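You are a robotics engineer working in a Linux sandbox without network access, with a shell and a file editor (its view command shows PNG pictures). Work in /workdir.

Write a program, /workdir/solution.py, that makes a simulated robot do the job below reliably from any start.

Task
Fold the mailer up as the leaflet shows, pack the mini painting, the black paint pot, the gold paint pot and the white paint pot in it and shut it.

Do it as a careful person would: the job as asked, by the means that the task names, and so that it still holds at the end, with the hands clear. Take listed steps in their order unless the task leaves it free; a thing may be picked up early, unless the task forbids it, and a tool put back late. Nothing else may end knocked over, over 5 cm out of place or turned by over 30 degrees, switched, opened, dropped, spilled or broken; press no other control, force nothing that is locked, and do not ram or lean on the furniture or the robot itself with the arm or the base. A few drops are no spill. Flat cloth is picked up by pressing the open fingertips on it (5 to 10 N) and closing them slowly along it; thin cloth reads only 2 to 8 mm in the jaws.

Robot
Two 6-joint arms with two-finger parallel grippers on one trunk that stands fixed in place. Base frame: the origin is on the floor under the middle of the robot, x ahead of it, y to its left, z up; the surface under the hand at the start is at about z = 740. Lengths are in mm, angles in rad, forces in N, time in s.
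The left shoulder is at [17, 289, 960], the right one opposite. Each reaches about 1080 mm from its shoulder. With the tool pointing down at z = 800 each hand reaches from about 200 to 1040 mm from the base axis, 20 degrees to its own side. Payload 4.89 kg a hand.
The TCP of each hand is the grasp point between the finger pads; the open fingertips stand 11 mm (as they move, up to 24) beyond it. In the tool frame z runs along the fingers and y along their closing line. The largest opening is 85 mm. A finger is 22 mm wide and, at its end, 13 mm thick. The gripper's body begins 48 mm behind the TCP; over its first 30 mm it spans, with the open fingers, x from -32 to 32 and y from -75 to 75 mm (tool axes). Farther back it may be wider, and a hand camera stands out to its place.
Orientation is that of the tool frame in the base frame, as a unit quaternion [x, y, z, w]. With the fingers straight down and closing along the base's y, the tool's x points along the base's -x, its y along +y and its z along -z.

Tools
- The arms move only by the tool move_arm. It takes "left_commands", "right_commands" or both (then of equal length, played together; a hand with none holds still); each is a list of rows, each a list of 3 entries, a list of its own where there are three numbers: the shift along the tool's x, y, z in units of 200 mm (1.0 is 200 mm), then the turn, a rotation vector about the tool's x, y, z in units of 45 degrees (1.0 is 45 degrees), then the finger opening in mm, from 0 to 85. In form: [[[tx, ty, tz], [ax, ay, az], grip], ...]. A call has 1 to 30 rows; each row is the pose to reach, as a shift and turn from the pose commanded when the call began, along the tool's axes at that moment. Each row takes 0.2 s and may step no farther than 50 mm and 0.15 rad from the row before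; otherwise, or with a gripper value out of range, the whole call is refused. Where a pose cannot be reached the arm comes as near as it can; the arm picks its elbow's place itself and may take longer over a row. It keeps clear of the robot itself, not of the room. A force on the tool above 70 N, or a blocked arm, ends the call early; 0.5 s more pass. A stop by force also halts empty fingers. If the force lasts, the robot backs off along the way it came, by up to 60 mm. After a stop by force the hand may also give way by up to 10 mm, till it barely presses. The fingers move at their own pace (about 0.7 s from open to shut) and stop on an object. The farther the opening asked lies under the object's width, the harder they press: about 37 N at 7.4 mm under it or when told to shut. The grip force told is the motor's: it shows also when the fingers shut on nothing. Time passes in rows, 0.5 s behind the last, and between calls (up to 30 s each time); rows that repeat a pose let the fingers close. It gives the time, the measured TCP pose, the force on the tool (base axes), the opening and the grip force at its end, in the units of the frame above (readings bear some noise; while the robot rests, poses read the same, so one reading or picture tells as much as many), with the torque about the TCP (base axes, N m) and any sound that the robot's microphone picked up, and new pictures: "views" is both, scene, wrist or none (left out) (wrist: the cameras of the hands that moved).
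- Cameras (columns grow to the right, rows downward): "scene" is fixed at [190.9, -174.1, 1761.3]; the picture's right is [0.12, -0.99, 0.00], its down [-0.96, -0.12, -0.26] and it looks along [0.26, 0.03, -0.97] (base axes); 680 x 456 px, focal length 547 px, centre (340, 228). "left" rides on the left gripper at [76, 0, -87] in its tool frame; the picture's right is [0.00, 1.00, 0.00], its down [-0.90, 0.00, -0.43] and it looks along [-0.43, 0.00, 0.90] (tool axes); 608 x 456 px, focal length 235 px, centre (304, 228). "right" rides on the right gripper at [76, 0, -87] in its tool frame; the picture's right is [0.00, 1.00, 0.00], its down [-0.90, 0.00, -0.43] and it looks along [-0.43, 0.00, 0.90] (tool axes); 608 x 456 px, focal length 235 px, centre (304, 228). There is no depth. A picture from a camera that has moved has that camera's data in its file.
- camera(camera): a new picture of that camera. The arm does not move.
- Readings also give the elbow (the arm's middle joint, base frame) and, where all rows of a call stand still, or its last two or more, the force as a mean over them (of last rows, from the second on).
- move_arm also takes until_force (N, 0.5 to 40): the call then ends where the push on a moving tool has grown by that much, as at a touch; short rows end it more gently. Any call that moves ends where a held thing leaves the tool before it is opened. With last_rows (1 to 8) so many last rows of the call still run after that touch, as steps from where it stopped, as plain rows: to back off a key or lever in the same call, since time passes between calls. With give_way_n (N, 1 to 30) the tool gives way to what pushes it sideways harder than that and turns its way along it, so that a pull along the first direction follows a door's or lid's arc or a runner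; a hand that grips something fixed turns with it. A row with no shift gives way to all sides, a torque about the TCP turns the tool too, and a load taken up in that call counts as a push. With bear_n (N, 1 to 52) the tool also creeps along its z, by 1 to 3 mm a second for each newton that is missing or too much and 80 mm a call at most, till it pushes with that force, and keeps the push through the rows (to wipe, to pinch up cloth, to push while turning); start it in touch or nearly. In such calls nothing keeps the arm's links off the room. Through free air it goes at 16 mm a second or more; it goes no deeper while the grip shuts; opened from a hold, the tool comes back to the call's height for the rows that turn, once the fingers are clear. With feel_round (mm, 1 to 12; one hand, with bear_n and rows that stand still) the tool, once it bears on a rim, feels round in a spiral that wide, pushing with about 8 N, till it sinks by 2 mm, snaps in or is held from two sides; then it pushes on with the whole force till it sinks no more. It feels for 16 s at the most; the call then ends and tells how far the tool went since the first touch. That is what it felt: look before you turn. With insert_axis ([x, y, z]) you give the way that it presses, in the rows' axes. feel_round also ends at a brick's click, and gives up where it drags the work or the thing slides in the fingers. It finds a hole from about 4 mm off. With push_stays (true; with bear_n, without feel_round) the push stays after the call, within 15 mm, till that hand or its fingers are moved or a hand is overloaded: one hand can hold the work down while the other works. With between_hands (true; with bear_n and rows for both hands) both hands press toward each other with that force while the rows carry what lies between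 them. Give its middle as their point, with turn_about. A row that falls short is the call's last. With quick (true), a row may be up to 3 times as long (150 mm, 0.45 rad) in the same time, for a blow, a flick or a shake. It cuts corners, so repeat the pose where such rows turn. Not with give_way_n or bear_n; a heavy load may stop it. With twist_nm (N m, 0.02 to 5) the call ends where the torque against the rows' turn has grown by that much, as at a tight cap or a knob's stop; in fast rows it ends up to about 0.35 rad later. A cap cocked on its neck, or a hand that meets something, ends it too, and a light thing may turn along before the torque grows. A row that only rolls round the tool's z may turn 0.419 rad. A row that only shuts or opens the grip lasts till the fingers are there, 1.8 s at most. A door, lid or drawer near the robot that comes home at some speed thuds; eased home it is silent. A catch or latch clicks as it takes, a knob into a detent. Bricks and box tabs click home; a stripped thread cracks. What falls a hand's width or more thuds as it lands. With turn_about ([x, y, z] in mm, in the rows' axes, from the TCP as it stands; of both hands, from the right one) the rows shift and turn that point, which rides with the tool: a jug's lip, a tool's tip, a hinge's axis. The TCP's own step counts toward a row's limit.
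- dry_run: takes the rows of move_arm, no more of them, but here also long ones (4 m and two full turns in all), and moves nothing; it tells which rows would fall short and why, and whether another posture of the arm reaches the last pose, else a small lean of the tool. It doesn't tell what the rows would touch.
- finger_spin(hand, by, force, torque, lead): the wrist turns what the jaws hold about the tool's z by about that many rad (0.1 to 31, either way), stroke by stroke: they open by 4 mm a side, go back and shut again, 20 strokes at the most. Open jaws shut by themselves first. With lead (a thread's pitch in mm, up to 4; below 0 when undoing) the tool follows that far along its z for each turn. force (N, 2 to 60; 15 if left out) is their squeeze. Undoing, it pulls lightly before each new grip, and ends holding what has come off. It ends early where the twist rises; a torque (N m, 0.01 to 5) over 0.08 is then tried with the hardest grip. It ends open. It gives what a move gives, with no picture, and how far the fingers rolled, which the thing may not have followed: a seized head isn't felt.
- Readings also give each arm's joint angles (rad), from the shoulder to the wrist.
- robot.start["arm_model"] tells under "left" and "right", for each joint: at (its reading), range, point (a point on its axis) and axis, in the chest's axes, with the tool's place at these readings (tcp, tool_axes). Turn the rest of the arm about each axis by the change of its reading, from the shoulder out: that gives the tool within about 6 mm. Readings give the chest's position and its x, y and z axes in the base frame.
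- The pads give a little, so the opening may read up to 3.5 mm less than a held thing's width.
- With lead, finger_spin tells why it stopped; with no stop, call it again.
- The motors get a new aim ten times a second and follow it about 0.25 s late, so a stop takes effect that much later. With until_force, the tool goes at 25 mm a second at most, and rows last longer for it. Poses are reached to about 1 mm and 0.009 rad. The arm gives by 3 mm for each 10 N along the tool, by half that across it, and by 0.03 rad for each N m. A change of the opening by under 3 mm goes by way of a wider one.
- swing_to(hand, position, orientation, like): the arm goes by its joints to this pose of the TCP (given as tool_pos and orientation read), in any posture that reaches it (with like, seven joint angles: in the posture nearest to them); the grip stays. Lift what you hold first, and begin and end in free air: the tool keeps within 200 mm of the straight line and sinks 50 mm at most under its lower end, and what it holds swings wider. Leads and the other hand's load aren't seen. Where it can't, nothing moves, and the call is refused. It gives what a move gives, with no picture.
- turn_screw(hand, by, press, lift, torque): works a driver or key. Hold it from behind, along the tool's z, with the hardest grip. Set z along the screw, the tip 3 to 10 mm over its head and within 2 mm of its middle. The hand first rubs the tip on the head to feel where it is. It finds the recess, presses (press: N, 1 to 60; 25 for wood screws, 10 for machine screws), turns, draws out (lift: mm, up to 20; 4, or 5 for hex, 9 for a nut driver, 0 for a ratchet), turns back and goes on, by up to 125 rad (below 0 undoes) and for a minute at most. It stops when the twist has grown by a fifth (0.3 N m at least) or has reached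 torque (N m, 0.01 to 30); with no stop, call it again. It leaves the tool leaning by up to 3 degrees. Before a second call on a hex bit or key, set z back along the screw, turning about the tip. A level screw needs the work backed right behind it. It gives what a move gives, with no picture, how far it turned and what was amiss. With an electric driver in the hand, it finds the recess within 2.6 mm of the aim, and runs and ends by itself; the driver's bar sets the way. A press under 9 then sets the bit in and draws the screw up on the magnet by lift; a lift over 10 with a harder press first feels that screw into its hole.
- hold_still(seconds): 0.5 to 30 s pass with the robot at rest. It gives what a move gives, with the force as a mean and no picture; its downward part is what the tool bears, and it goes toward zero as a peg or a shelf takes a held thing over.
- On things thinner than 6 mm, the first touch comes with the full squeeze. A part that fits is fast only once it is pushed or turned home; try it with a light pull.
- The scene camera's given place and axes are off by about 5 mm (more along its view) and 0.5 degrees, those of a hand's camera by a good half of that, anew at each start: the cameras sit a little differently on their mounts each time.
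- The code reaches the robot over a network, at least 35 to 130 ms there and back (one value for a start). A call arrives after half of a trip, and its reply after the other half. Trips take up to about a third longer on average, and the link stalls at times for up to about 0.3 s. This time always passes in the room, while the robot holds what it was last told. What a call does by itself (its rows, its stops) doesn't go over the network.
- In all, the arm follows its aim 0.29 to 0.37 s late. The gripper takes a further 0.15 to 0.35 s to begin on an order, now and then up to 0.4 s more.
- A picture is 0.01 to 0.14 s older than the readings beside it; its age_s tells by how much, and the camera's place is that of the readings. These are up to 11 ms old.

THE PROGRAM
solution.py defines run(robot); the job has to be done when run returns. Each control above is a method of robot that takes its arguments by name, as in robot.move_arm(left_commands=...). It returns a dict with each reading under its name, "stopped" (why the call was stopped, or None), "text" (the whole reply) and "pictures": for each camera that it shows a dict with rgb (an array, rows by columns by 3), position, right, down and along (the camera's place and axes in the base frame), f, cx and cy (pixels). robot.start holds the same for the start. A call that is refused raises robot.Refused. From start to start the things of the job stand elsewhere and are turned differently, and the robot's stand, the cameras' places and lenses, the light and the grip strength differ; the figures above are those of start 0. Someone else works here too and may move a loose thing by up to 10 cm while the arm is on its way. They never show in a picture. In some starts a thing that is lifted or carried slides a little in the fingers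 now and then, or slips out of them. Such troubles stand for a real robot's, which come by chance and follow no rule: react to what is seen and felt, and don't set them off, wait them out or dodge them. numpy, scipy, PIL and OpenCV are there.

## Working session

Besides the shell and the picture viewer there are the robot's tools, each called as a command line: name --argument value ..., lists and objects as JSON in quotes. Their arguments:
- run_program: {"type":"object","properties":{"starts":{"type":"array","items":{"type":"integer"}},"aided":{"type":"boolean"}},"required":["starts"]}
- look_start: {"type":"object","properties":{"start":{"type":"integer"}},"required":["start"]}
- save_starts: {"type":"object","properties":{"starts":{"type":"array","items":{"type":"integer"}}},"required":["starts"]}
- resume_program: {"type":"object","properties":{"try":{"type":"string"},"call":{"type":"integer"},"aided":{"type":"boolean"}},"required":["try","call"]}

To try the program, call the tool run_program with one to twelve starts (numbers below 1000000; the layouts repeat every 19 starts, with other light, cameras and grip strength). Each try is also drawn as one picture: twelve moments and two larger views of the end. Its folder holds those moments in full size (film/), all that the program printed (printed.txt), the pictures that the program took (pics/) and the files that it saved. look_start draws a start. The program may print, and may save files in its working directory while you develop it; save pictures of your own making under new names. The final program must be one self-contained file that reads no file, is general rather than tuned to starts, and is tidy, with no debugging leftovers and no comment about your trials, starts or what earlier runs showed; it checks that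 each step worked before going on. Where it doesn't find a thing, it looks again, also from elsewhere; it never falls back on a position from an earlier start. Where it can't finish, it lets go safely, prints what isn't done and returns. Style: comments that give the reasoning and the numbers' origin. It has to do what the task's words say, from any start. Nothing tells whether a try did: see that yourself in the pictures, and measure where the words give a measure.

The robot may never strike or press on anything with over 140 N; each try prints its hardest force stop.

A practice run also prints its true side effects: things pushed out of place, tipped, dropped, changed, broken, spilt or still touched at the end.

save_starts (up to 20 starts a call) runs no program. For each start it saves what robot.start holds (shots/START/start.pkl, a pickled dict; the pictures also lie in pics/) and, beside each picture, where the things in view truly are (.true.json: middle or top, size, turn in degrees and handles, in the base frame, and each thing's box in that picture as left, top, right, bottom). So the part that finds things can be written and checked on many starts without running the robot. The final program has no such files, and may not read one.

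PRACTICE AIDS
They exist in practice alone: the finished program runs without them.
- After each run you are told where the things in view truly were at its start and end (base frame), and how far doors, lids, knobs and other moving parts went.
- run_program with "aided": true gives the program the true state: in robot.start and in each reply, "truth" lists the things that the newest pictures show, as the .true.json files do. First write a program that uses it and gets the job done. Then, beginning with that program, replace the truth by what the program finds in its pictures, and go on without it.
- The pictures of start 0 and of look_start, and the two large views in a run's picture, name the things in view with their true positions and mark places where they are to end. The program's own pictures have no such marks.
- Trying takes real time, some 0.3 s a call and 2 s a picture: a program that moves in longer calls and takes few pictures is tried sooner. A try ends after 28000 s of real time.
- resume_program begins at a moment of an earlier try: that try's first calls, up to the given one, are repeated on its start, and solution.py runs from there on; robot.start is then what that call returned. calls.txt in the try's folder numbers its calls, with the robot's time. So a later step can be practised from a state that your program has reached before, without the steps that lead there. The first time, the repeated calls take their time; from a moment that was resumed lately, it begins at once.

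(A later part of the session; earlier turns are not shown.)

run_program --starts '[124,125,126,127,128,129,130,131,132,133,134,135]' --aided true

```text
start 124: the program ran to its end; ended at 819 s after 414 calls; force stops 0; side effects: none; picture: runs/059_start124/film.png
truly, at the start (base frame, mm): mailer middle [461.0, 171.0, 741.0], turned -112.0 degrees; mini painting middle [588.0, -153.0, 754.0], turned 88.0 degrees; mailer inside top [464.0, 170.0, 743.0], turned -112.0 degrees; black paint pot middle [638.0, -254.0, 758.0], turned 76.0 degrees; gold paint pot middle [561.0, -246.0, 758.0], turned 85.0 degrees; white paint pot middle [483.0, -238.0, 758.0], turned 94.0 degrees; mailer left lid wing middle [643.0, 205.0, 741.0], turned to 0.0 degrees (shut 90.0, open 0.0); mailer tuck flap middle [674.0, 86.0, 741.0], turned to -0.0 degrees (shut 90.0, open 0.0); mailer lid middle [606.0, 113.0, 741.0], turned to -0.0 degrees (shut 90.0, open 0.0); mailer left back ear middle [573.0, 244.0, 741.0], turned to 0.0 degrees (shut 90.0, open 0.0); mailer back wall middle [534.0, 142.0, 741.0], turned to -0.0 degrees (shut 90.0, open 0.0); small goods board middle [564.0, -196.0, 743.0], turned 84.0 degrees; mailer right lid wing middle [570.0, 21.0, 741.0], turned to 0.0 degrees (shut 90.0, open 0.0); mailer left outer wall middle [505.0, 281.0, 741.0], turned to -0.0 degrees (shut 90.0, open 0.0); mailer left wall top middle [516.0, 310.0, 741.0], turned to -0.0 degrees (shut 90.0, open 0.0); mailer left inner wall middle [527.0, 338.0, 741.0], turned to -0.0 degrees (shut 90.0, open 0.0)
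truly, at the end (base frame, mm): mailer left wall top middle [505.0, 431.0, 797.0], turned to 82.5 degrees (shut 90.0, open 0.0); mailer right wall top middle [510.0, 255.0, 797.0], turned to 80.5 degrees (shut 90.0, open 0.0); mailer left lid wing middle [506.0, 422.0, 774.0], turned to 91.0 degrees (shut 90.0, open 0.0); mailer right lid wing middle [511.0, 264.0, 774.0], turned to 92.8 degrees (shut 90.0, open 0.0); mailer left outer wall middle [505.0, 434.0, 769.0], turned to 89.5 degrees (shut 90.0, open 0.0); mailer left inner wall middle [505.0, 427.0, 771.0], turned to 96.7 degrees (shut 90.0, open 0.0); mailer right outer wall middle [510.0, 252.0, 769.0], turned to 89.6 degrees (shut 90.0, open 0.0); mailer right inner wall middle [510.0, 259.0, 771.0], turned to 98.6 degrees (shut 90.0, open 0.0); mailer lid middle [508.0, 343.0, 794.0], turned to 91.3 degrees (shut 90.0, open 0.0); mailer front wall middle [456.0, 341.0, 769.0], turned to 89.0 degrees (shut 90.0, open 0.0); mailer tuck flap middle [459.0, 342.0, 768.0], turned to 88.2 degrees (shut 90.0, open 0.0); mailer back wall middle [559.0, 344.0, 769.0], turned to 91.3 degrees (shut 90.0, open 0.0)
truly, parts that move: mailer left lid wing turns from 90 (shut) to 0 (open) degrees: 0 at the start, 0 to 154.8 on the way, 91 at the end; mailer tuck flap turns from 90 (shut) to 0 (open) degrees: -0 at the start, -0 to 118.6 on the way, 88.2 at the end; mailer lid turns from 90 (shut) to 0 (open) degrees: -0 at the start, -0 to 91.3 on the way, 91.3 at the end; mailer left back ear turns from 90 (shut) to 0 (open) degrees: 0 at the start, -28.8 to 163.7 on the way, 89.5 at the end; mailer back wall turns from 90 (shut) to 0 (open) degrees: -0 at the start, -0.1 to 148.5 on the way, 91.3 at the end; mailer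 right lid wing turns from 90 (shut) to 0 (open) degrees: 0 at the start, 0 to 157.9 on the way, 92.8 at the end; mailer left outer wall turns from 90 (shut) to 0 (open) degrees: -0 at the start, -0.2 to 90.7 on the way, 89.5 at the end; mailer left wall top turns from 90 (shut) to 0 (open) degrees: -0 at the start, -0 to 86 on the way, 82.5 at the end
Setback: stopped in row 12 (right hand): the held thing left the tool; the commanded pose is now the measured one.
The mailer is folded, packed and shut.

start 125: the program ran to its end; ended at 791 s after 412 calls; force stops 0; side effects: none; picture: runs/059_start125/film.png
truly, at the start (base frame, mm): mailer middle [813.0, 201.0, 741.0], turned -30.0 degrees; mini painting middle [787.0, -124.0, 754.0], turned 157.0 degrees; mailer inside top [815.0, 205.0, 743.0], turned -30.0 degrees; black paint pot middle [899.0, -114.0, 758.0], turned 145.0 degrees; gold paint pot middle [863.0, -184.0, 758.0], turned 154.0 degrees; white paint pot middle [827.0, -253.0, 758.0], turned 163.0 degrees; mailer left front ear middle [679.0, 189.0, 741.0], turned to -0.0 degrees (shut 90.0, open 0.0); mailer left inner wall middle [657.0, 291.0, 741.0], turned to -0.0 degrees (shut 90.0, open 0.0); mailer left wall top middle [683.0, 276.0, 741.0], turned to -0.0 degrees (shut 90.0, open 0.0); mailer left outer wall middle [710.0, 260.0, 741.0], turned to -0.0 degrees (shut 90.0, open 0.0); small goods board middle [817.0, -162.0, 743.0], turned 153.0 degrees; mailer front wall middle [773.0, 133.0, 741.0], turned to 0.0 degrees (shut 90.0, open 0.0); mailer left back ear middle [756.0, 323.0, 741.0], turned to 0.0 degrees (shut 90.0, open 0.0); mailer back wall middle [852.0, 270.0, 741.0], turned to -0.0 degrees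 (shut 90.0, open 0.0); mailer left lid wing middle [805.0, 387.0, 741.0], turned to 0.0 degrees (shut 90.0, open 0.0); mailer right front ear middle [869.0, 79.0, 741.0], turned to -0.0 degrees (shut 90.0, open 0.0)
truly, at the end (base frame, mm): mailer left wall top middle [706.0, 312.0, 797.0], turned to 83.4 degrees (shut 90.0, open 0.0); mailer right wall top middle [710.0, 137.0, 797.0], turned to 81.7 degrees (shut 90.0, open 0.0); mailer left lid wing middle [707.0, 303.0, 774.0], turned to 92.0 degrees (shut 90.0, open 0.0); mailer right lid wing middle [710.0, 146.0, 774.0], turned to 92.7 degrees (shut 90.0, open 0.0); mailer left outer wall middle [706.0, 315.0, 769.0], turned to 89.5 degrees (shut 90.0, open 0.0); mailer right outer wall middle [710.0, 133.0, 769.0], turned to 89.5 degrees (shut 90.0, open 0.0); mailer left inner wall middle [706.0, 308.0, 771.0], turned to 95.8 degrees (shut 90.0, open 0.0); mailer right inner wall middle [709.0, 140.0, 771.0], turned to 97.5 degrees (shut 90.0, open 0.0); mailer lid middle [708.0, 224.0, 794.0], turned to 91.3 degrees (shut 90.0, open 0.0); mailer front wall middle [656.0, 223.0, 769.0], turned to 89.0 degrees (shut 90.0, open 0.0); mailer tuck flap middle [659.0, 223.0, 768.0], turned to 88.3 degrees (shut 90.0, open 0.0); mailer back wall middle [759.0, 225.0, 769.0], turned to 91.4 degrees (shut 90.0, open 0.0); small goods board middle [817.0, -162.0, 743.0], turned 153.0 degrees
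truly, parts that move: mailer left front ear turns from 90 (shut) to 0 (open) degrees: -0 at the start, -18.9 to 168.8 on the way, 89.4 at the end; mailer left inner wall turns from 90 (shut) to 0 (open) degrees: -0 at the start, -0 to 104.4 on the way, 95.8 at the end; mailer left wall top turns from 90 (shut) to 0 (open) degrees: -0 at the start, -0 to 92 on the way, 83.4 at the end; mailer left outer wall turns from 90 (shut) to 0 (open) degrees: -0 at the start, -0.2 to 90.8 on the way, 89.5 at the end; mailer front wall turns from 90 (shut) to 0 (open) degrees: 0 at the start, 0 to 143 on the way, 89 at the end; mailer left back ear turns from 90 (shut) to 0 (open) degrees: 0 at the start, -25.9 to 164.1 on the way, 89.6 at the end; mailer back wall turns from 90 (shut) to 0 (open) degrees: -0 at the start, -0 to 147.1 on the way, 91.4 at the end; mailer left lid wing turns from 90 (shut) to 0 (open) degrees: 0 at the start, 0 to 156.6 on the way, 92 at the end
Setback: stopped in row 13 (right hand): the held thing left the tool; the commanded pose is now the measured one.
The mailer is folded, packed and shut.

start 126: the program ran to its end; ended at 789 s after 396 calls; force stops 0; side effects: none; picture: runs/059_start126/film.png
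truly, at the start (base frame, mm): mailer middle [484.0, 292.0, 741.0], turned -100.0 degrees; mini painting middle [442.0, -122.0, 754.0], turned 160.0 degrees; mailer inside top [488.0, 292.0, 743.0], turned -100.0 degrees; black paint pot middle [554.0, -106.0, 758.0], turned 148.0 degrees; gold paint pot middle [522.0, -177.0, 758.0], turned 157.0 degrees; white paint pot middle [489.0, -248.0, 758.0], turned 166.0 degrees; mailer leaflet middle [755.0, -147.0, 873.0], turned -92.0 degrees; mailer back wall middle [562.0, 279.0, 741.0], turned to -0.0 degrees (shut 90.0, open 0.0); mailer lid middle [638.0, 266.0, 741.0], turned to -0.0 degrees (shut 90.0, open 0.0); mailer right back ear middle [542.0, 171.0, 741.0], turned to 0.0 degrees (shut 90.0, open 0.0); small goods board middle [475.0, -159.0, 743.0], turned 156.0 degrees; mailer right lid wing middle [622.0, 168.0, 741.0], turned to 0.0 degrees (shut 90.0, open 0.0); mailer right outer wall middle [464.0, 176.0, 741.0], turned to -0.0 degrees (shut 90.0, open 0.0); mailer left back ear middle [579.0, 388.0, 741.0], turned to 0.0 degrees (shut 90.0, open 0.0); mailer left lid wing middle [656.0, 364.0, 741.0], turned to 0.0 degrees (shut 90.0, open 0.0); mailer right wall top middle [459.0, 145.0, 741.0], turned to -0.0 degrees (shut 90.0, open 0.0)
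truly, at the end (base frame, mm): mailer left wall top middle [504.0, 427.0, 797.0], turned to 89.9 degrees (shut 90.0, open 0.0); mailer right wall top middle [508.0, 251.0, 797.0], turned to 89.5 degrees (shut 90.0, open 0.0); mailer left lid wing middle [505.0, 418.0, 774.0], turned to 92.1 degrees (shut 90.0, open 0.0); mailer right lid wing middle [509.0, 260.0, 774.0], turned to 92.1 degrees (shut 90.0, open 0.0); mailer left outer wall middle [504.0, 430.0, 769.0], turned to 89.5 degrees (shut 90.0, open 0.0); mailer right outer wall middle [508.0, 248.0, 769.0], turned to 89.5 degrees (shut 90.0, open 0.0); mailer left inner wall middle [504.0, 423.0, 770.0], turned to 89.3 degrees (shut 90.0, open 0.0); mailer right inner wall middle [508.0, 255.0, 770.0], turned to 89.7 degrees (shut 90.0, open 0.0); mailer lid middle [506.0, 339.0, 794.0], turned to 91.3 degrees (shut 90.0, open 0.0); mailer front wall middle [454.0, 338.0, 769.0], turned to 89.0 degrees (shut 90.0, open 0.0); mailer tuck flap middle [457.0, 338.0, 768.0], turned to 88.3 degrees (shut 90.0, open 0.0); mailer back wall middle [557.0, 340.0, 769.0], turned to 91.4 degrees (shut 90.0, open 0.0); small goods board middle [475.0, -159.0, 743.0], turned 156.0 degrees
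truly, parts that move: mailer back wall turns from 90 (shut) to 0 (open) degrees: -0 at the start, -0.1 to 148.3 on the way, 91.4 at the end; mailer lid turns from 90 (shut) to 0 (open) degrees: -0 at the start, -1.1 to 91.3 on the way, 91.3 at the end; mailer right back ear turns from 90 (shut) to 0 (open) degrees: 0 at the start, -12.5 to 164.7 on the way, 89.4 at the end; mailer right lid wing turns from 90 (shut) to 0 (open) degrees: 0 at the start, 0 to 156.8 on the way, 92.1 at the end; mailer right outer wall turns from 90 (shut) to 0 (open) degrees: -0 at the start, -0 to 90.8 on the way, 89.5 at the end; mailer left back ear turns from 90 (shut) to 0 (open) degrees: 0 at the start, -28 to 165.2 on the way, 89.4 at the end; mailer left lid wing turns from 90 (shut) to 0 (open) degrees: 0 at the start, 0 to 156.6 on the way, 92.1 at the end; mailer right wall top turns from 90 (shut) to 0 (open) degrees: -0 at the start, -0 to 94.9 on the way, 89.5 at the end
The mailer is folded, packed and shut.

start 127: the program ran to its end; ended at 780 s after 399 calls; force stops 0; side effects: none; picture: runs/059_start127/film.png
truly, at the start (base frame, mm): mailer middle [538.0, 237.0, 741.0], turned -95.0 degrees; mini painting middle [524.0, -117.0, 754.0], turned 170.0 degrees; mailer inside top [542.0, 236.0, 743.0], turned -95.0 degrees; black paint pot middle [631.0, -82.0, 758.0], turned 158.0 degrees; gold paint pot middle [612.0, -158.0, 758.0], turned 167.0 degrees; white paint pot middle [593.0, -233.0, 758.0], turned 176.0 degrees; mailer back wall middle [617.0, 230.0, 741.0], turned to -0.0 degrees (shut 90.0, open 0.0); mailer lid middle [694.0, 223.0, 741.0], turned to -0.0 degrees (shut 90.0, open 0.0); small goods board middle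 [563.0, -147.0, 743.0], turned 166.0 degrees; mailer right back ear middle [606.0, 121.0, 741.0], turned to 0.0 degrees (shut 90.0, open 0.0); mailer left back ear middle [625.0, 339.0, 741.0], turned to 0.0 degrees (shut 90.0, open 0.0); mailer right outer wall middle [528.0, 119.0, 741.0], turned to -0.0 degrees (shut 90.0, open 0.0); mailer right lid wing middle [686.0, 124.0, 741.0], turned to 0.0 degrees (shut 90.0, open 0.0); mailer leaflet middle [836.0, -124.0, 873.0], turned -86.0 degrees; mailer left lid wing middle [703.0, 322.0, 741.0], turned to 0.0 degrees (shut 90.0, open 0.0); mailer front wall middle [460.0, 244.0, 741.0], turned to 0.0 degrees (shut 90.0, open 0.0)
truly, at the end (base frame, mm): mailer right wall top middle [504.0, 252.0, 797.0], turned to 86.3 degrees (shut 90.0, open 0.0); mailer left wall top middle [503.0, 428.0, 797.0], turned to 87.6 degrees (shut 90.0, open 0.0); mailer right lid wing middle [504.0, 261.0, 774.0], turned to 92.4 degrees (shut 90.0, open 0.0); mailer left lid wing middle [504.0, 419.0, 774.0], turned to 92.6 degrees (shut 90.0, open 0.0); mailer right outer wall middle [504.0, 249.0, 769.0], turned to 89.5 degrees (shut 90.0, open 0.0); mailer left outer wall middle [503.0, 431.0, 769.0], turned to 89.5 degrees (shut 90.0, open 0.0); mailer right inner wall middle [504.0, 256.0, 770.0], turned to 92.9 degrees (shut 90.0, open 0.0); mailer left inner wall middle [503.0, 424.0, 770.0], turned to 91.7 degrees (shut 90.0, open 0.0); mailer lid middle [504.0, 340.0, 794.0], turned to 91.3 degrees (shut 90.0, open 0.0); mailer front wall middle [450.0, 340.0, 769.0], turned to 86.5 degrees (shut 90.0, open 0.0); mailer tuck flap middle [454.0, 340.0, 768.0], turned to 88.2 degrees (shut 90.0, open 0.0); mailer back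 wall middle [554.0, 340.0, 769.0], turned to 91.4 degrees (shut 90.0, open 0.0); small goods board middle [563.0, -147.0, 743.0], turned 166.0 degrees
truly, parts that move: mailer back wall turns from 90 (shut) to 0 (open) degrees: -0 at the start, -0 to 150 on the way, 91.4 at the end; mailer lid turns from 90 (shut) to 0 (open) degrees: -0 at the start, -2.8 to 91.3 on the way, 91.3 at the end; mailer right back ear turns from 90 (shut) to 0 (open) degrees: 0 at the start, -15.9 to 166.4 on the way, 89.4 at the end; mailer left back ear turns from 90 (shut) to 0 (open) degrees: 0 at the start, -35.2 to 162.3 on the way, 89.4 at the end; mailer right outer wall turns from 90 (shut) to 0 (open) degrees: -0 at the start, -0 to 90.7 on the way, 89.5 at the end; mailer right lid wing turns from 90 (shut) to 0 (open) degrees: 0 at the start, 0 to 157.3 on the way, 92.4 at the end; mailer left lid wing turns from 90 (shut) to 0 (open) degrees: 0 at the start, 0 to 157.5 on the way, 92.6 at the end; mailer front wall turns from 90 (shut) to 0 (open) degrees: 0 at the start, 0 to 140.4 on the way, 86.5 at the end
The mailer is folded, packed and shut.

start 128: the program ran to its end; ended at 786 s after 396 calls; force stops 0; side effects: none; picture: runs/059_start128/film.png
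truly, at the start (base frame, mm): mailer middle [460.0, 235.0, 741.0], turned -98.0 degrees; mini painting middle [484.0, -221.0, 754.0], turned -65.0 degrees; mailer inside top [464.0, 234.0, 743.0], turned -98.0 degrees; black paint pot middle [394.0, -153.0, 758.0], turned -77.0 degrees; gold paint pot middle [467.0, -126.0, 758.0], turned -68.0 degrees; white paint pot middle [540.0, -98.0, 758.0], turned -59.0 degrees; mailer left back ear middle [553.0, 332.0, 741.0], turned to 0.0 degrees (shut 90.0, open 0.0); small goods board middle [487.0, -172.0, 743.0], turned -69.0 degrees; mailer left lid wing middle [630.0, 310.0, 741.0], turned to 0.0 degrees (shut 90.0, open 0.0); mailer back wall middle [538.0, 223.0, 741.0], turned to -0.0 degrees (shut 90.0, open 0.0); mailer left outer wall middle [477.0, 352.0, 741.0], turned to -0.0 degrees (shut 90.0, open 0.0); mailer left wall top middle [482.0, 383.0, 741.0], turned to -0.0 degrees (shut 90.0, open 0.0); mailer lid middle [615.0, 212.0, 741.0], turned to -0.0 degrees (shut 90.0, open 0.0); mailer left inner wall middle [486.0, 412.0, 741.0], turned to -0.0 degrees (shut 90.0, open 0.0); mailer leaflet middle [774.0, -95.0, 873.0], turned -88.0 degrees; mailer left front ear middle [399.0, 355.0, 741.0], turned to -0.0 degrees (shut 90.0, open 0.0)
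truly, at the end (base frame, mm): mailer middle [501.0, 342.0, 741.0], turned -89.0 degrees; mailer left wall top middle [500.0, 430.0, 796.0], turned to 90.6 degrees (shut 90.0, open 0.0); mailer right wall top middle [502.0, 254.0, 797.0], turned to 88.8 degrees (shut 90.0, open 0.0); mailer left lid wing middle [500.0, 421.0, 774.0], turned to 91.8 degrees (shut 90.0, open 0.0); mailer right lid wing middle [503.0, 263.0, 774.0], turned to 92.5 degrees (shut 90.0, open 0.0); mailer left outer wall middle [500.0, 433.0, 769.0], turned to 89.5 degrees (shut 90.0, open 0.0); mailer right outer wall middle [502.0, 251.0, 769.0], turned to 89.5 degrees (shut 90.0, open 0.0); mailer right inner wall middle [502.0, 258.0, 770.0], turned to 90.4 degrees (shut 90.0, open 0.0); mailer left inner wall middle [500.0, 426.0, 770.0], turned to 88.6 degrees (shut 90.0, open 0.0); mailer lid middle [501.0, 342.0, 794.0], turned to 91.3 degrees (shut 90.0, open 0.0); mailer front wall middle [449.0, 341.0, 769.0], turned to 89.0 degrees (shut 90.0, open 0.0); mailer tuck flap middle [452.0, 341.0, 768.0], turned to 88.2 degrees (shut 90.0, open 0.0); mailer back wall middle [552.0, 343.0, 769.0], turned to 91.4 degrees (shut 90.0, open 0.0); small goods board middle [487.0, -172.0, 743.0], turned -69.0 degrees
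truly, parts that move: mailer left back ear turns from 90 (shut) to 0 (open) degrees: 0 at the start, -28.4 to 164.5 on the way, 89.4 at the end; mailer left lid wing turns from 90 (shut) to 0 (open) degrees: 0 at the start, 0 to 156.4 on the way, 91.8 at the end; mailer back wall turns from 90 (shut) to 0 (open) degrees: -0 at the start, -0.1 to 148.4 on the way, 91.4 at the end; mailer left outer wall turns from 90 (shut) to 0 (open) degrees: -0 at the start, -0.3 to 90.7 on the way, 89.5 at the end; mailer left wall top turns from 90 (shut) to 0 (open) degrees: -0 at the start, -0 to 97.9 on the way, 90.6 at the end; mailer lid turns from 90 (shut) to 0 (open) degrees: -0 at the start, -1.9 to 91.3 on the way, 91.3 at the end; mailer left inner wall turns from 90 (shut) to 0 (open) degrees: -0 at the start, -0 to 100.1 on the way, 88.6 at the end; mailer left front ear turns from 90 (shut) to 0 (open) degrees: -0 at the start, -10.5 to 166.1 on the way, 89.4 at the end
The mailer is folded, packed and shut.

start 129: the program ran to its end; ended at 787 s after 398 calls; force stops 0; side effects: none; picture: runs/059_start129/film.png
truly, at the start (base frame, mm): mailer middle [552.0, 179.0, 741.0], turned 6.0 degrees; mini painting middle [541.0, -166.0, 754.0], turned -79.0 degrees; mailer inside top [551.0, 183.0, 743.0], turned 6.0 degrees; black paint pot middle [470.0, -79.0, 758.0], turned -91.0 degrees; gold paint pot middle [547.0, -70.0, 758.0], turned -82.0 degrees; white paint pot middle [625.0, -60.0, 758.0], turned -73.0 degrees; small goods board middle [555.0, -119.0, 743.0], turned -83.0 degrees; mailer leaflet middle [841.0, -134.0, 873.0], turned -90.0 degrees; mailer right lid wing middle [634.0, 346.0, 741.0], turned to 0.0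 degrees (shut 90.0, open 0.0); mailer right back ear middle [653.0, 268.0, 741.0], turned to 0.0 degrees (shut 90.0, open 0.0); mailer lid middle [535.0, 335.0, 741.0], turned to -0.0 degrees (shut 90.0, open 0.0); mailer tuck flap middle [527.0, 408.0, 741.0], turned to -0.0 degrees (shut 90.0, open 0.0); mailer back wall middle [543.0, 258.0, 741.0], turned to -0.0 degrees (shut 90.0, open 0.0); mailer right outer wall middle [670.0, 192.0, 741.0], turned to -0.0 degrees (shut 90.0, open 0.0); mailer right wall top middle [700.0, 195.0, 741.0], turned to -0.0 degrees (shut 90.0, open 0.0); mailer right inner wall middle [730.0, 198.0, 741.0], turned to -0.0 degrees (shut 90.0, open 0.0)
truly, at the end (base frame, mm): mailer right wall top middle [498.0, 258.0, 797.0], turned to 87.1 degrees (shut 90.0, open 0.0); mailer left wall top middle [495.0, 434.0, 797.0], turned to 88.1 degrees (shut 90.0, open 0.0); mailer right lid wing middle [499.0, 268.0, 774.0], turned to 93.4 degrees (shut 90.0, open 0.0); mailer left lid wing middle [496.0, 425.0, 774.0], turned to 91.4 degrees (shut 90.0, open 0.0); mailer left outer wall middle [495.0, 437.0, 769.0], turned to 89.5 degrees (shut 90.0, open 0.0); mailer right outer wall middle [499.0, 255.0, 769.0], turned to 89.5 degrees (shut 90.0, open 0.0); mailer right inner wall middle [498.0, 262.0, 770.0], turned to 92.1 degrees (shut 90.0, open 0.0); mailer left inner wall middle [495.0, 430.0, 770.0], turned to 91.2 degrees (shut 90.0, open 0.0); mailer lid middle [497.0, 346.0, 794.0], turned to 91.3 degrees (shut 90.0, open 0.0); mailer front wall middle [445.0, 345.0, 769.0], turned to 89.0 degrees (shut 90.0, open 0.0); mailer back wall middle [548.0, 347.0, 769.0], turned to 91.4 degrees (shut 90.0, open 0.0); small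 goods board middle [555.0, -119.0, 743.0], turned -83.0 degrees
truly, parts that move: mailer right lid wing turns from 90 (shut) to 0 (open) degrees: 0 at the start, 0 to 158.8 on the way, 93.4 at the end; mailer right back ear turns from 90 (shut) to 0 (open) degrees: 0 at the start, -15.5 to 163.5 on the way, 89.4 at the end; mailer lid turns from 90 (shut) to 0 (open) degrees: -0 at the start, -2.8 to 91.3 on the way, 91.3 at the end; mailer tuck flap turns from 90 (shut) to 0 (open) degrees: -0 at the start, -0 to 117.3 on the way, 88.3 at the end; mailer back wall turns from 90 (shut) to 0 (open) degrees: -0 at the start, -0 to 149.9 on the way, 91.4 at the end; mailer right outer wall turns from 90 (shut) to 0 (open) degrees: -0 at the start, -0 to 90.7 on the way, 89.5 at the end; mailer right wall top turns from 90 (shut) to 0 (open) degrees: -0 at the start, -0 to 98.2 on the way, 87.1 at the end; mailer right inner wall turns from 90 (shut) to 0 (open) degrees: -0 at the start, -0 to 101.6 on the way, 92.1 at the end
The mailer is folded, packed and shut.

start 130: the program ran to its end; ended at 799 s after 397 calls; force stops 0; side effects: none; picture: runs/059_start130/film.png
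truly, at the start (base frame, mm): mailer middle [602.0, 218.0, 741.0], turned -67.0 degrees; mini painting middle [602.0, -194.0, 754.0], turned 98.0 degrees; mailer inside top [606.0, 219.0, 743.0], turned -67.0 degrees; black paint pot middle [668.0, -284.0, 758.0], turned 86.0 degrees; gold paint pot middle [590.0, -290.0, 758.0], turned 95.0 degrees; white paint pot middle [512.0, -295.0, 758.0], turned 104.0 degrees; small goods board middle [585.0, -240.0, 743.0], turned 94.0 degrees; mailer back wall middle [675.0, 249.0, 741.0], turned to -0.0 degrees (shut 90.0, open 0.0); mailer left back ear middle [631.0, 349.0, 741.0], turned to 0.0 degrees (shut 90.0, open 0.0); mailer left outer wall middle [556.0, 327.0, 741.0], turned to -0.0 degrees (shut 90.0, open 0.0); mailer front wall middle [530.0, 187.0, 741.0], turned to 0.0 degrees (shut 90.0, open 0.0); mailer lid middle [746.0, 279.0, 741.0], turned to -0.0 degrees (shut 90.0, open 0.0); mailer left wall top middle [544.0, 355.0, 741.0], turned to -0.0 degrees (shut 90.0, open 0.0); mailer left lid wing middle [708.0, 370.0, 741.0], turned to 0.0 degrees (shut 90.0, open 0.0); mailer right back ear middle [717.0, 147.0, 741.0], turned to 0.0 degrees (shut 90.0, open 0.0); mailer left front ear middle [488.0, 288.0, 741.0], turned to -0.0 degrees (shut 90.0, open 0.0)
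truly, at the end (base frame, mm): mailer left wall top middle [562.0, 431.0, 797.0], turned to 84.2 degrees (shut 90.0, open 0.0); mailer right wall top middle [567.0, 255.0, 797.0], turned to 83.6 degrees (shut 90.0, open 0.0); mailer left lid wing middle [563.0, 422.0, 774.0], turned to 92.0 degrees (shut 90.0, open 0.0); mailer right lid wing middle [567.0, 264.0, 774.0], turned to 92.2 degrees (shut 90.0, open 0.0); mailer left outer wall middle [562.0, 434.0, 769.0], turned to 89.5 degrees (shut 90.0, open 0.0); mailer left inner wall middle [562.0, 427.0, 770.0], turned to 95.0 degrees (shut 90.0, open 0.0); mailer right outer wall middle [567.0, 252.0, 769.0], turned to 89.5 degrees (shut 90.0, open 0.0); mailer right inner wall middle [566.0, 259.0, 771.0], turned to 95.6 degrees (shut 90.0, open 0.0); mailer lid middle [565.0, 343.0, 794.0], turned to 91.3 degrees (shut 90.0, open 0.0); mailer front wall middle [512.0, 342.0, 769.0], turned to 89.0 degrees (shut 90.0, open 0.0); mailer tuck flap middle [515.0, 342.0, 768.0], turned to 88.3 degrees (shut 90.0, open 0.0); mailer back wall middle [615.0, 344.0, 769.0], turned to 91.4 degrees (shut 90.0, open 0.0)
truly, parts that move: mailer back wall turns from 90 (shut) to 0 (open) degrees: -0 at the start, -0 to 148.3 on the way, 91.4 at the end; mailer left back ear turns from 90 (shut) to 0 (open) degrees: 0 at the start, -28.1 to 164.9 on the way, 89.5 at the end; mailer left outer wall turns from 90 (shut) to 0 (open) degrees: -0 at the start, -0.2 to 90.7 on the way, 89.5 at the end; mailer front wall turns from 90 (shut) to 0 (open) degrees: 0 at the start, 0 to 143.7 on the way, 89 at the end; mailer lid turns from 90 (shut) to 0 (open) degrees: -0 at the start, -0.9 to 91.3 on the way, 91.3 at the end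; mailer left wall top turns from 90 (shut) to 0 (open) degrees: -0 at the start, -0 to 93.2 on the way, 84.2 at the end; mailer left lid wing turns from 90 (shut) to 0 (open) degrees: 0 at the start, 0 to 156.5 on the way, 92 at the end; mailer right back ear turns from 90 (shut) to 0 (open) degrees: 0 at the start, -12.4 to 165.3 on the way, 89.4 at the end
The mailer is folded, packed and shut.

start 131: the program ran to its end; ended at 944 s after 459 calls; force stops 0; side effects: none; picture: runs/059_start131/film.png
truly, at the start (base frame, mm): mailer middle [470.0, 204.0, 741.0], turned -58.0 degrees; mini painting middle [577.0, -155.0, 754.0], turned -5.0 degrees; mailer inside top [474.0, 207.0, 743.0], turned -58.0 degrees; black paint pot middle [474.0, -200.0, 758.0], turned -17.0 degrees; gold paint pot middle [486.0, -123.0, 758.0], turned -8.0 degrees; white paint pot middle [498.0, -46.0, 758.0], turned 1.0 degrees; mailer leaflet middle [778.0, -170.0, 873.0], turned -89.0 degrees; mailer right lid wing middle [656.0, 204.0, 741.0], turned to 0.0 degrees (shut 90.0, open 0.0); mailer tuck flap middle [665.0, 327.0, 741.0], turned to -0.0 degrees (shut 90.0, open 0.0); mailer lid middle [603.0, 288.0, 741.0], turned to -0.0 degrees (shut 90.0, open 0.0); mailer right back ear middle [595.0, 153.0, 741.0], turned to 0.0 degrees (shut 90.0, open 0.0); mailer back wall middle [537.0, 247.0, 741.0], turned to -0.0 degrees (shut 90.0, open 0.0); small goods board middle [536.0, -128.0, 743.0], turned -9.0 degrees; mailer left lid wing middle [550.0, 372.0, 741.0], turned to 0.0 degrees (shut 90.0, open 0.0); mailer right outer wall middle [534.0, 104.0, 741.0], turned to -0.0 degrees (shut 90.0, open 0.0); mailer right wall top middle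 [550.0, 78.0, 741.0], turned to -0.0 degrees (shut 90.0, open 0.0)
truly, at the end (base frame, mm): mailer left wall top middle [507.0, 419.0, 796.0], turned to 91.7 degrees (shut 90.0, open 0.0); mailer right wall top middle [507.0, 244.0, 796.0], turned to 91.0 degrees (shut 90.0, open 0.0); mailer left lid wing middle [508.0, 410.0, 774.0], turned to 92.8 degrees (shut 90.0, open 0.0); mailer right lid wing middle [508.0, 252.0, 774.0], turned to 90.9 degrees (shut 90.0, open 0.0); mailer left outer wall middle [507.0, 423.0, 769.0], turned to 89.5 degrees (shut 90.0, open 0.0); mailer right outer wall middle [507.0, 241.0, 769.0], turned to 89.5 degrees (shut 90.0, open 0.0); mailer left inner wall middle [507.0, 416.0, 770.0], turned to 87.6 degrees (shut 90.0, open 0.0); mailer right inner wall middle [507.0, 248.0, 770.0], turned to 88.2 degrees (shut 90.0, open 0.0); mailer lid middle [508.0, 332.0, 794.0], turned to 91.3 degrees (shut 90.0, open 0.0); mailer front wall middle [455.0, 332.0, 769.0], turned to 89.0 degrees (shut 90.0, open 0.0); mailer tuck flap middle [458.0, 332.0, 768.0], turned to 88.3 degrees (shut 90.0, open 0.0); mailer back wall middle [558.0, 332.0, 769.0], turned to 91.4 degrees (shut 90.0, open 0.0); small goods board middle [536.0, -128.0, 743.0], turned -9.0 degrees
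truly, parts that move: mailer right lid wing turns from 90 (shut) to 0 (open) degrees: 0 at the start, 0 to 154.6 on the way, 90.9 at the end; mailer tuck flap turns from 90 (shut) to 0 (open) degrees: -0 at the start, -0 to 114.7 on the way, 88.3 at the end; mailer lid turns from 90 (shut) to 0 (open) degrees: -0 at the start, -0 to 91.3 on the way, 91.3 at the end; mailer right back ear turns from 90 (shut) to 0 (open) degrees: 0 at the start, -14.5 to 163.1 on the way, 89.4 at the end; mailer back wall turns from 90 (shut) to 0 (open) degrees: -0 at the start, -0 to 149.4 on the way, 91.4 at the end; mailer left lid wing turns from 90 (shut) to 0 (open) degrees: 0 at the start, 0 to 157.6 on the way, 92.8 at the end; mailer right outer wall turns from 90 (shut) to 0 (open) degrees: -0 at the start, -0 to 90.7 on the way, 89.5 at the end; mailer right wall top turns from 90 (shut) to 0 (open) degrees: -0 at the start, -0 to 98.1 on the way, 91 at the end
Setback: the white paint pot is not in the fingers.
The mailer is folded, packed and shut.

start 132: the program ran to its end; ended at 796 s after 396 calls; force stops 0; side effects: none; picture: runs/059_start132/film.png
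truly, at the start (base frame, mm): mailer middle [437.0, 237.0, 741.0], turned -59.0 degrees; mini painting middle [474.0, -228.0, 754.0], turned -109.0 degrees; mailer inside top [440.0, 239.0, 743.0], turned -59.0 degrees; black paint pot middle [455.0, -117.0, 758.0], turned -121.0 degrees; gold paint pot middle [527.0, -147.0, 758.0], turned -112.0 degrees; white paint pot middle [599.0, -177.0, 758.0], turned -103.0 degrees; mailer tuck flap middle [635.0, 354.0, 741.0], turned to -0.0 degrees (shut 90.0, open 0.0); mailer leaflet middle [782.0, -174.0, 873.0], turned -91.0 degrees; mailer right lid wing middle [623.0, 231.0, 741.0], turned to 0.0 degrees (shut 90.0, open 0.0); mailer lid middle [572.0, 316.0, 741.0], turned to -0.0 degrees (shut 90.0, open 0.0); mailer right back ear middle [560.0, 182.0, 741.0], turned to 0.0 degrees (shut 90.0, open 0.0); small goods board middle [509.0, -194.0, 743.0], turned -113.0 degrees; mailer back wall middle [505.0, 277.0, 741.0], turned to -0.0 degrees (shut 90.0, open 0.0); mailer left lid wing middle [522.0, 402.0, 741.0], turned to 0.0 degrees (shut 90.0, open 0.0); mailer right outer wall middle [497.0, 135.0, 741.0], turned to -0.0 degrees (shut 90.0, open 0.0); mailer left back ear middle [448.0, 371.0, 741.0], turned to 0.0 degrees (shut 90.0, open 0.0)
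truly, at the end (base frame, mm): mailer left wall top middle [502.0, 433.0, 797.0], turned to 82.9 degrees (shut 90.0, open 0.0); mailer right wall top middle [507.0, 258.0, 797.0], turned to 83.3 degrees (shut 90.0, open 0.0); mailer left lid wing middle [502.0, 424.0, 774.0], turned to 91.3 degrees (shut 90.0, open 0.0); mailer left outer wall middle [501.0, 436.0, 769.0], turned to 89.5 degrees (shut 90.0, open 0.0); mailer right lid wing middle [507.0, 267.0, 774.0], turned to 92.3 degrees (shut 90.0, open 0.0); mailer left inner wall middle [502.0, 429.0, 771.0], turned to 96.3 degrees (shut 90.0, open 0.0); mailer right outer wall middle [507.0, 254.0, 769.0], turned to 89.6 degrees (shut 90.0, open 0.0); mailer right inner wall middle [507.0, 261.0, 771.0], turned to 95.9 degrees (shut 90.0, open 0.0); mailer lid middle [504.0, 345.0, 794.0], turned to 91.3 degrees (shut 90.0, open 0.0); mailer front wall middle [452.0, 344.0, 769.0], turned to 89.0 degrees (shut 90.0, open 0.0); mailer tuck flap middle [455.0, 344.0, 768.0], turned to 88.3 degrees (shut 90.0, open 0.0); mailer back wall middle [555.0, 347.0, 769.0], turned to 91.4 degrees (shut 90.0, open 0.0)
truly, parts that move: mailer tuck flap turns from 90 (shut) to 0 (open) degrees: -0 at the start, -0 to 114.4 on the way, 88.3 at the end; mailer right lid wing turns from 90 (shut) to 0 (open) degrees: 0 at the start, 0 to 157 on the way, 92.3 at the end; mailer lid turns from 90 (shut) to 0 (open) degrees: -0 at the start, -0 to 91.3 on the way, 91.3 at the end; mailer right back ear turns from 90 (shut) to 0 (open) degrees: 0 at the start, -13.2 to 166.3 on the way, 89.4 at the end; mailer back wall turns from 90 (shut) to 0 (open) degrees: -0 at the start, -0.1 to 148.8 on the way, 91.4 at the end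; mailer left lid wing turns from 90 (shut) to 0 (open) degrees: 0 at the start, 0 to 155.3 on the way, 91.3 at the end; mailer right outer wall turns from 90 (shut) to 0 (open) degrees: -0 at the start, -0 to 90.8 on the way, 89.6 at the end; mailer left back ear turns from 90 (shut) to 0 (open) degrees: 0 at the start, -30 to 164.2 on the way, 89.6 at the end
The mailer is folded, packed and shut.

start 133: the program ran to its end; ended at 778 s after 396 calls; force stops 0; side effects: none; picture: runs/059_start133/film.png
truly, at the start (base frame, mm): mailer middle [519.0, 117.0, 741.0], turned -112.0 degrees; mini painting middle [540.0, -307.0, 754.0], turned -49.0 degrees; mailer inside top [522.0, 115.0, 743.0], turned -112.0 degrees; black paint pot middle [434.0, -268.0, 758.0], turned -61.0 degrees; gold paint pot middle [496.0, -221.0, 758.0], turned -52.0 degrees; white paint pot middle [558.0, -174.0, 758.0], turned -43.0 degrees; mailer back wall middle [592.0, 87.0, 741.0], turned to -0.0 degrees (shut 90.0, open 0.0); mailer left back ear middle [631.0, 190.0, 741.0], turned to 0.0 degrees (shut 90.0, open 0.0); mailer lid middle [664.0, 59.0, 741.0], turned to -0.0 degrees (shut 90.0, open 0.0); mailer left outer wall middle [562.0, 227.0, 741.0], turned to -0.0 degrees (shut 90.0, open 0.0); mailer left lid wing middle [701.0, 151.0, 741.0], turned to 0.0 degrees (shut 90.0, open 0.0); mailer left wall top middle [574.0, 255.0, 741.0], turned to -0.0 degrees (shut 90.0, open 0.0); mailer right back ear middle [550.0, -14.0, 741.0], turned to 0.0 degrees (shut 90.0, open 0.0); mailer front wall middle [445.0, 146.0, 741.0], turned to 0.0 degrees (shut 90.0, open 0.0); mailer right outer wall middle [475.0, 7.0, 741.0], turned to -0.0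 degrees (shut 90.0, open 0.0); mailer left front ear middle [487.0, 247.0, 741.0], turned to -0.0 degrees (shut 90.0, open 0.0)
truly, at the end (base frame, mm): mailer left wall top middle [507.0, 424.0, 796.0], turned to 92.5 degrees (shut 90.0, open 0.0); mailer right wall top middle [505.0, 249.0, 796.0], turned to 92.5 degrees (shut 90.0, open 0.0); mailer left lid wing middle [508.0, 415.0, 774.0], turned to 91.6 degrees (shut 90.0, open 0.0); mailer right lid wing middle [506.0, 258.0, 774.0], turned to 92.5 degrees (shut 90.0, open 0.0); mailer left outer wall middle [508.0, 428.0, 769.0], turned to 89.5 degrees (shut 90.0, open 0.0); mailer right outer wall middle [505.0, 245.0, 769.0], turned to 89.5 degrees (shut 90.0, open 0.0); mailer left inner wall middle [507.0, 420.0, 770.0], turned to 86.8 degrees (shut 90.0, open 0.0); mailer right inner wall middle [505.0, 253.0, 770.0], turned to 86.8 degrees (shut 90.0, open 0.0); mailer lid middle [506.0, 336.0, 794.0], turned to 91.3 degrees (shut 90.0, open 0.0); mailer front wall middle [454.0, 337.0, 769.0], turned to 89.0 degrees (shut 90.0, open 0.0); mailer back wall middle [557.0, 336.0, 769.0], turned to 91.4 degrees (shut 90.0, open 0.0)
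truly, parts that move: mailer back wall turns from 90 (shut) to 0 (open) degrees: -0 at the start, -0.1 to 149.3 on the way, 91.4 at the end; mailer left back ear turns from 90 (shut) to 0 (open) degrees: 0 at the start, -32.3 to 165 on the way, 89.5 at the end; mailer lid turns from 90 (shut) to 0 (open) degrees: -0 at the start, -1.1 to 91.3 on the way, 91.3 at the end; mailer left outer wall turns from 90 (shut) to 0 (open) degrees: -0 at the start, -0.2 to 90.7 on the way, 89.5 at the end; mailer left lid wing turns from 90 (shut) to 0 (open) degrees: 0 at the start, 0 to 156 on the way, 91.6 at the end; mailer left wall top turns from 90 (shut) to 0 (open) degrees: -0 at the start, -0 to 98.1 on the way, 92.5 at the end; mailer right back ear turns from 90 (shut) to 0 (open) degrees: 0 at the start, -14.4 to 163.2 on the way, 89.4 at the end; mailer front wall turns from 90 (shut) to 0 (open) degrees: 0 at the start, 0 to 139.7 on the way, 89 at the end
The mailer is folded, packed and shut.

start 134: the program ran to its end; ended at 790 s after 403 calls; force stops 0; side effects: none; picture: runs/059_start134/film.png
truly, at the start (base frame, mm): mailer middle [579.0, 161.0, 741.0], turned -60.0 degrees; mini painting middle [497.0, -166.0, 754.0], turned -7.0 degrees; mailer inside top [583.0, 163.0, 743.0], turned -60.0 degrees; black paint pot middle [392.0, -206.0, 758.0], turned -19.0 degrees; gold paint pot middle [407.0, -130.0, 758.0], turned -10.0 degrees; white paint pot middle [422.0, -53.0, 758.0], turned -1.0 degrees; mailer leaflet middle [727.0, -283.0, 873.0], turned -84.0 degrees; small goods board middle [457.0, -137.0, 743.0], turned -11.0 degrees; mailer left back ear middle [592.0, 295.0, 741.0], turned to 0.0 degrees (shut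 90.0, open 0.0); mailer left outer wall middle [520.0, 264.0, 741.0], turned to -0.0 degrees (shut 90.0, open 0.0); mailer left wall top middle [505.0, 291.0, 741.0], turned to -0.0 degrees (shut 90.0, open 0.0); mailer back wall middle [648.0, 201.0, 741.0], turned to -0.0 degrees (shut 90.0, open 0.0); mailer left inner wall middle [490.0, 316.0, 741.0], turned to -0.0 degrees (shut 90.0, open 0.0); mailer left lid wing middle [665.0, 326.0, 741.0], turned to 0.0 degrees (shut 90.0, open 0.0); mailer left front ear middle [457.0, 217.0, 741.0], turned to -0.0 degrees (shut 90.0, open 0.0); mailer lid middle [715.0, 240.0, 741.0], turned to -0.0 degrees (shut 90.0, open 0.0)
truly, at the end (base frame, mm): mailer left wall top middle [508.0, 415.0, 796.0], turned to 92.6 degrees (shut 90.0, open 0.0); mailer right wall top middle [506.0, 240.0, 797.0], turned to 90.2 degrees (shut 90.0, open 0.0); mailer left lid wing middle [508.0, 406.0, 774.0], turned to 92.2 degrees (shut 90.0, open 0.0); mailer right lid wing middle [506.0, 249.0, 774.0], turned to 92.0 degrees (shut 90.0, open 0.0); mailer left outer wall middle [508.0, 419.0, 769.0], turned to 89.5 degrees (shut 90.0, open 0.0); mailer right outer wall middle [505.0, 236.0, 769.0], turned to 89.5 degrees (shut 90.0, open 0.0); mailer left inner wall middle [508.0, 411.0, 770.0], turned to 86.6 degrees (shut 90.0, open 0.0); mailer right inner wall middle [506.0, 244.0, 770.0], turned to 89.1 degrees (shut 90.0, open 0.0); mailer lid middle [507.0, 328.0, 794.0], turned to 91.3 degrees (shut 90.0, open 0.0); mailer front wall middle [455.0, 328.0, 769.0], turned to 89.0 degrees (shut 90.0, open 0.0); mailer tuck flap middle [458.0, 328.0, 768.0], turned to 88.3 degrees (shut 90.0, open 0.0); mailer back wall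 middle [558.0, 327.0, 769.0], turned to 91.4 degrees (shut 90.0, open 0.0); small goods board middle [457.0, -137.0, 743.0], turned -11.0 degrees
truly, parts that move: mailer left back ear turns from 90 (shut) to 0 (open) degrees: 0 at the start, -34.7 to 165.1 on the way, 89.4 at the end; mailer left outer wall turns from 90 (shut) to 0 (open) degrees: -0 at the start, -0.2 to 90.7 on the way, 89.5 at the end; mailer left wall top turns from 90 (shut) to 0 (open) degrees: -0 at the start, -0 to 98.4 on the way, 92.6 at the end; mailer back wall turns from 90 (shut) to 0 (open) degrees: -0 at the start, -0.1 to 149.9 on the way, 91.4 at the end; mailer left inner wall turns from 90 (shut) to 0 (open) degrees: -0 at the start, -0 to 99 on the way, 86.6 at the end; mailer left lid wing turns from 90 (shut) to 0 (open) degrees: 0 at the start, 0 to 157.3 on the way, 92.2 at the end; mailer left front ear turns from 90 (shut) to 0 (open) degrees: -0 at the start, -18.9 to 169.2 on the way, 89.4 at the end; mailer lid turns from 90 (shut) to 0 (open) degrees: -0 at the start, -0 to 91.3 on the way, 91.3 at the end
The mailer is folded, packed and shut.

start 135: the program ran to its end; ended at 777 s after 397 calls; force stops 0; side effects: none; picture: runs/059_start135/film.png
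truly, at the start (base frame, mm): mailer middle [474.0, 134.0, 741.0], turned -70.0 degrees; mini painting middle [570.0, -275.0, 754.0], turned -71.0 degrees; mailer inside top [478.0, 135.0, 743.0], turned -70.0 degrees; black paint pot middle [488.0, -198.0, 758.0], turned -83.0 degrees; gold paint pot middle [564.0, -178.0, 758.0], turned -74.0 degrees; white paint pot middle [639.0, -159.0, 758.0], turned -65.0 degrees; small goods board middle [578.0, -226.0, 743.0], turned -75.0 degrees; mailer right lid wing middle [656.0, 94.0, 741.0], turned to 0.0 degrees (shut 90.0, open 0.0); mailer lid middle [621.0, 187.0, 741.0], turned to -0.0 degrees (shut 90.0, open 0.0); mailer back wall middle [549.0, 161.0, 741.0], turned to -0.0 degrees (shut 90.0, open 0.0); mailer right back ear middle [584.0, 57.0, 741.0], turned to 0.0 degrees (shut 90.0, open 0.0); mailer tuck flap middle [691.0, 212.0, 741.0], turned to -0.0 degrees (shut 90.0, open 0.0); mailer right outer wall middle [514.0, 23.0, 741.0], turned to -0.0 degrees (shut 90.0, open 0.0); mailer left lid wing middle [588.0, 281.0, 741.0], turned to 0.0 degrees (shut 90.0, open 0.0); mailer right wall top middle [525.0, -6.0, 741.0], turned to -0.0 degrees (shut 90.0, open 0.0); mailer left back ear middle [510.0, 264.0, 741.0], turned to 0.0 degrees (shut 90.0, open 0.0)
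truly, at the end (base frame, mm): mailer left wall top middle [506.0, 420.0, 797.0], turned to 84.5 degrees (shut 90.0, open 0.0); mailer right wall top middle [508.0, 244.0, 797.0], turned to 80.5 degrees (shut 90.0, open 0.0); mailer left lid wing middle [507.0, 410.0, 774.0], turned to 93.1 degrees (shut 90.0, open 0.0); mailer right lid wing middle [508.0, 253.0, 774.0], turned to 91.8 degrees (shut 90.0, open 0.0); mailer left outer wall middle [506.0, 423.0, 769.0], turned to 89.5 degrees (shut 90.0, open 0.0); mailer left inner wall middle [506.0, 416.0, 770.0], turned to 94.7 degrees (shut 90.0, open 0.0); mailer right outer wall middle [508.0, 241.0, 769.0], turned to 89.6 degrees (shut 90.0, open 0.0); mailer right inner wall middle [508.0, 248.0, 771.0], turned to 98.6 degrees (shut 90.0, open 0.0); mailer lid middle [507.0, 332.0, 794.0], turned to 91.3 degrees (shut 90.0, open 0.0); mailer front wall middle [455.0, 331.0, 769.0], turned to 89.0 degrees (shut 90.0, open 0.0); mailer tuck flap middle [458.0, 331.0, 768.0], turned to 88.3 degrees (shut 90.0, open 0.0); mailer back wall middle [558.0, 332.0, 769.0], turned to 91.4 degrees (shut 90.0, open 0.0)
truly, parts that move: mailer right lid wing turns from 90 (shut) to 0 (open) degrees: 0 at the start, 0 to 156.2 on the way, 91.8 at the end; mailer lid turns from 90 (shut) to 0 (open) degrees: -0 at the start, -0 to 91.3 on the way, 91.3 at the end; mailer back wall turns from 90 (shut) to 0 (open) degrees: -0 at the start, -0 to 148.7 on the way, 91.4 at the end; mailer right back ear turns from 90 (shut) to 0 (open) degrees: 0 at the start, -13.2 to 163.9 on the way, 89.5 at the end; mailer tuck flap turns from 90 (shut) to 0 (open) degrees: -0 at the start, -0 to 115.8 on the way, 88.3 at the end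; mailer right outer wall turns from 90 (shut) to 0 (open) degrees: -0 at the start, -0 to 90.8 on the way, 89.6 at the end; mailer left lid wing turns from 90 (shut) to 0 (open) degrees: 0 at the start, 0 to 158.3 on the way, 93.1 at the end; mailer right wall top turns from 90 (shut) to 0 (open) degrees: -0 at the start, -0 to 87.8 on the way, 80.5 at the end
The mailer is folded, packed and shut.
```

```bash
cd /workdir && python3 dev/margins.py 059; cat dev/tr.sh; ls runs/059_start131
```

```text
124 {'transfer mini': 2} (0.62, 'look_in:1301<hunt') (39, 'press:819') cl0.92m pi0.86b lo0.9b  [-37 -20 12] [-41 29 15] [19 29 15] [ 38 -19 15]
      OFF left [ 3.8 -1.4 -3.8]
      PRINT Setback: stopped in row 12 (right hand): the held thing left the tool; the commanded pose is now the measured one.
      SPOT 29 mini close_up [410.1  59.5   6. ] -23 err[-0.3  3.2  6. ] 2 WRONG
      SPOT 30 mini pick [415.1  59.4   6. ] -25 err[-0.3 -1.8  6. ] 0 WRONG
125 {'transfer gold': 2} (0.76, 'put_in:1369<transfer') (41, 'press:819') cl0.94m pi0.92g lo0.9m  [-39 -15 11] [-42 30 15] [21 30 15] [ 37 -17 15]
      SPOT 31 blac pick [337.5 188.8   6. ] err[-4.6 -1.5  0. ] WRONG
      PRINT Setback: stopped in row 13 (right hand): the held thing left the tool; the commanded pose is now the measured one.
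126  (0.84, 'look_in:1301<hunt') (41, 'press:819') cl0.91m pi0.8b lo0.88m  [-37 -17 12] [-41 27 15] [19 28 15] [ 39 -19 15]
127  (0.84, 'glance<fold_wing') (38, 'press:819') cl0.92m pi0.86b lo0.9m  [-36 -18 11] [-41 28 15] [18 30 15] [ 38 -20 15]
128  (0.83, 'put_in:1369<transfer') (39, 'press:819') cl0.96m pi0.93m lo0.95m  [-38 -16 11] [-43 30 15] [19 29 15] [ 37 -19 15]
129  (0.74, 'look_in:1301<hunt') (43, 'press:819') cl0.97m pi0.92m lo0.95m  [-38 -16 11] [-43 30 15] [16 28 15] [ 36 -20 15]
130  (0.74, 'look_in:1301<hunt') (39, 'press:819') cl0.93m pi0.93m lo0.87b  [-38 -17 12] [-43 28 15] [18 28 15] [ 38 -20 15]
131 {'nudge blac': 8, 'transfer whit': 2} (0.73, 'glance<seat_tabs') (41, 'press:819') cl0.9m pi0.92b lo0.87b  [-36 -16 11] [-41 28 15] [18 30 15] [ 40 -17 15]
      SPOT 39 blac look_in [-35.9  28.6   2.8] err[-1.4 -4.6 -0.2] WRONG
      SPOT 40 blac look_in [-35.9  28.6   2.8] err[-1.5 -4.5 -0.2] WRONG
      SPOT 43 gold pick [460.7 -23.4   6. ] err[-3.6 -5.   0. ] WRONG
      PRINT Setback: the white paint pot is not in the fingers.
132  (0.79, 'glance<seat_tabs') (40, 'press:819') cl0.96m pi0.92m lo0.89m  [-39 -19 11] [-42 29 15] [18 28 15] [ 36 -19 15]
133  (0.73, 'look_in:1301<hunt') (39, 'press:819') cl0.96m pi0.89b lo0.88m  [-36 -17 12] [-40 28 15] [19 29 15] [ 39 -19 15]
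134 {'nudge blac': 2} (0.75, 'look_in:1301<hunt') (41, 'press:819') cl0.94m pi0.93m lo0.85b  [-36 -16 12] [-39 30 15] [19 29 15] [ 39 -18 15]
135  (0.76, 'glance<fold_wing') (41, 'press:819') cl0.99g pi0.94b lo0.92b  [-36 -17 12] [-40 29 15] [20 30 15] [ 39 -21 15]
#!/bin/bash
d=$(ls -d /workdir/runs/* | tail -1); grep -E "STEP|SPOT|PRINT|drag:|STOP|@" $d/log.txt | grep -v -E "overlook|close_up|SPOT.* pick|fold_wing|tuck_flap|stand_off" | sed 's/stopped in row/row/; s/; the commanded.*//' | cut -c1-${1:-130}
calls.txt
film
film.png
log.txt
pics
printed.txt
shot001.pkl
shot002.pkl
shot003.pkl
shot004.pkl
shot005.pkl
shot006.pkl
shot007.pkl
shot008.pkl
shot009.pkl
shot010.pkl
shot011.pkl
shot012.pkl
shot013.pkl
shot014.pkl
shot015.pkl
shot016.pkl
shot017.pkl
shot018.pkl
shot019.pkl
shot020.pkl
shot021.pkl
shot022.pkl
shot023.pkl
shot024.pkl
shot025.pkl
shot026.pkl
shot027.pkl
shot028.pkl
shot029.pkl
shot030.pkl
shot031.pkl
shot032.pkl
shot033.pkl
shot034.pkl
shot035.pkl
shot036.pkl
shot037.pkl
shot038.pkl
shot039.pkl
shot040.pkl
shot041.pkl
shot042.pkl
shot043.pkl
shot044.pkl
shot045.pkl
shot046.pkl
shot047.pkl
shot048.pkl
shot049.pkl
shot050.pkl
shot051.pkl
shot052.pkl
shot053.pkl
shot054.pkl
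shot055.pkl
shot056.pkl
shot057.pkl
shot058.pkl
shot059.pkl
shot060.pkl
shot061.pkl
shot062.pkl
shot063.pkl
shot064.pkl
solution.py
```

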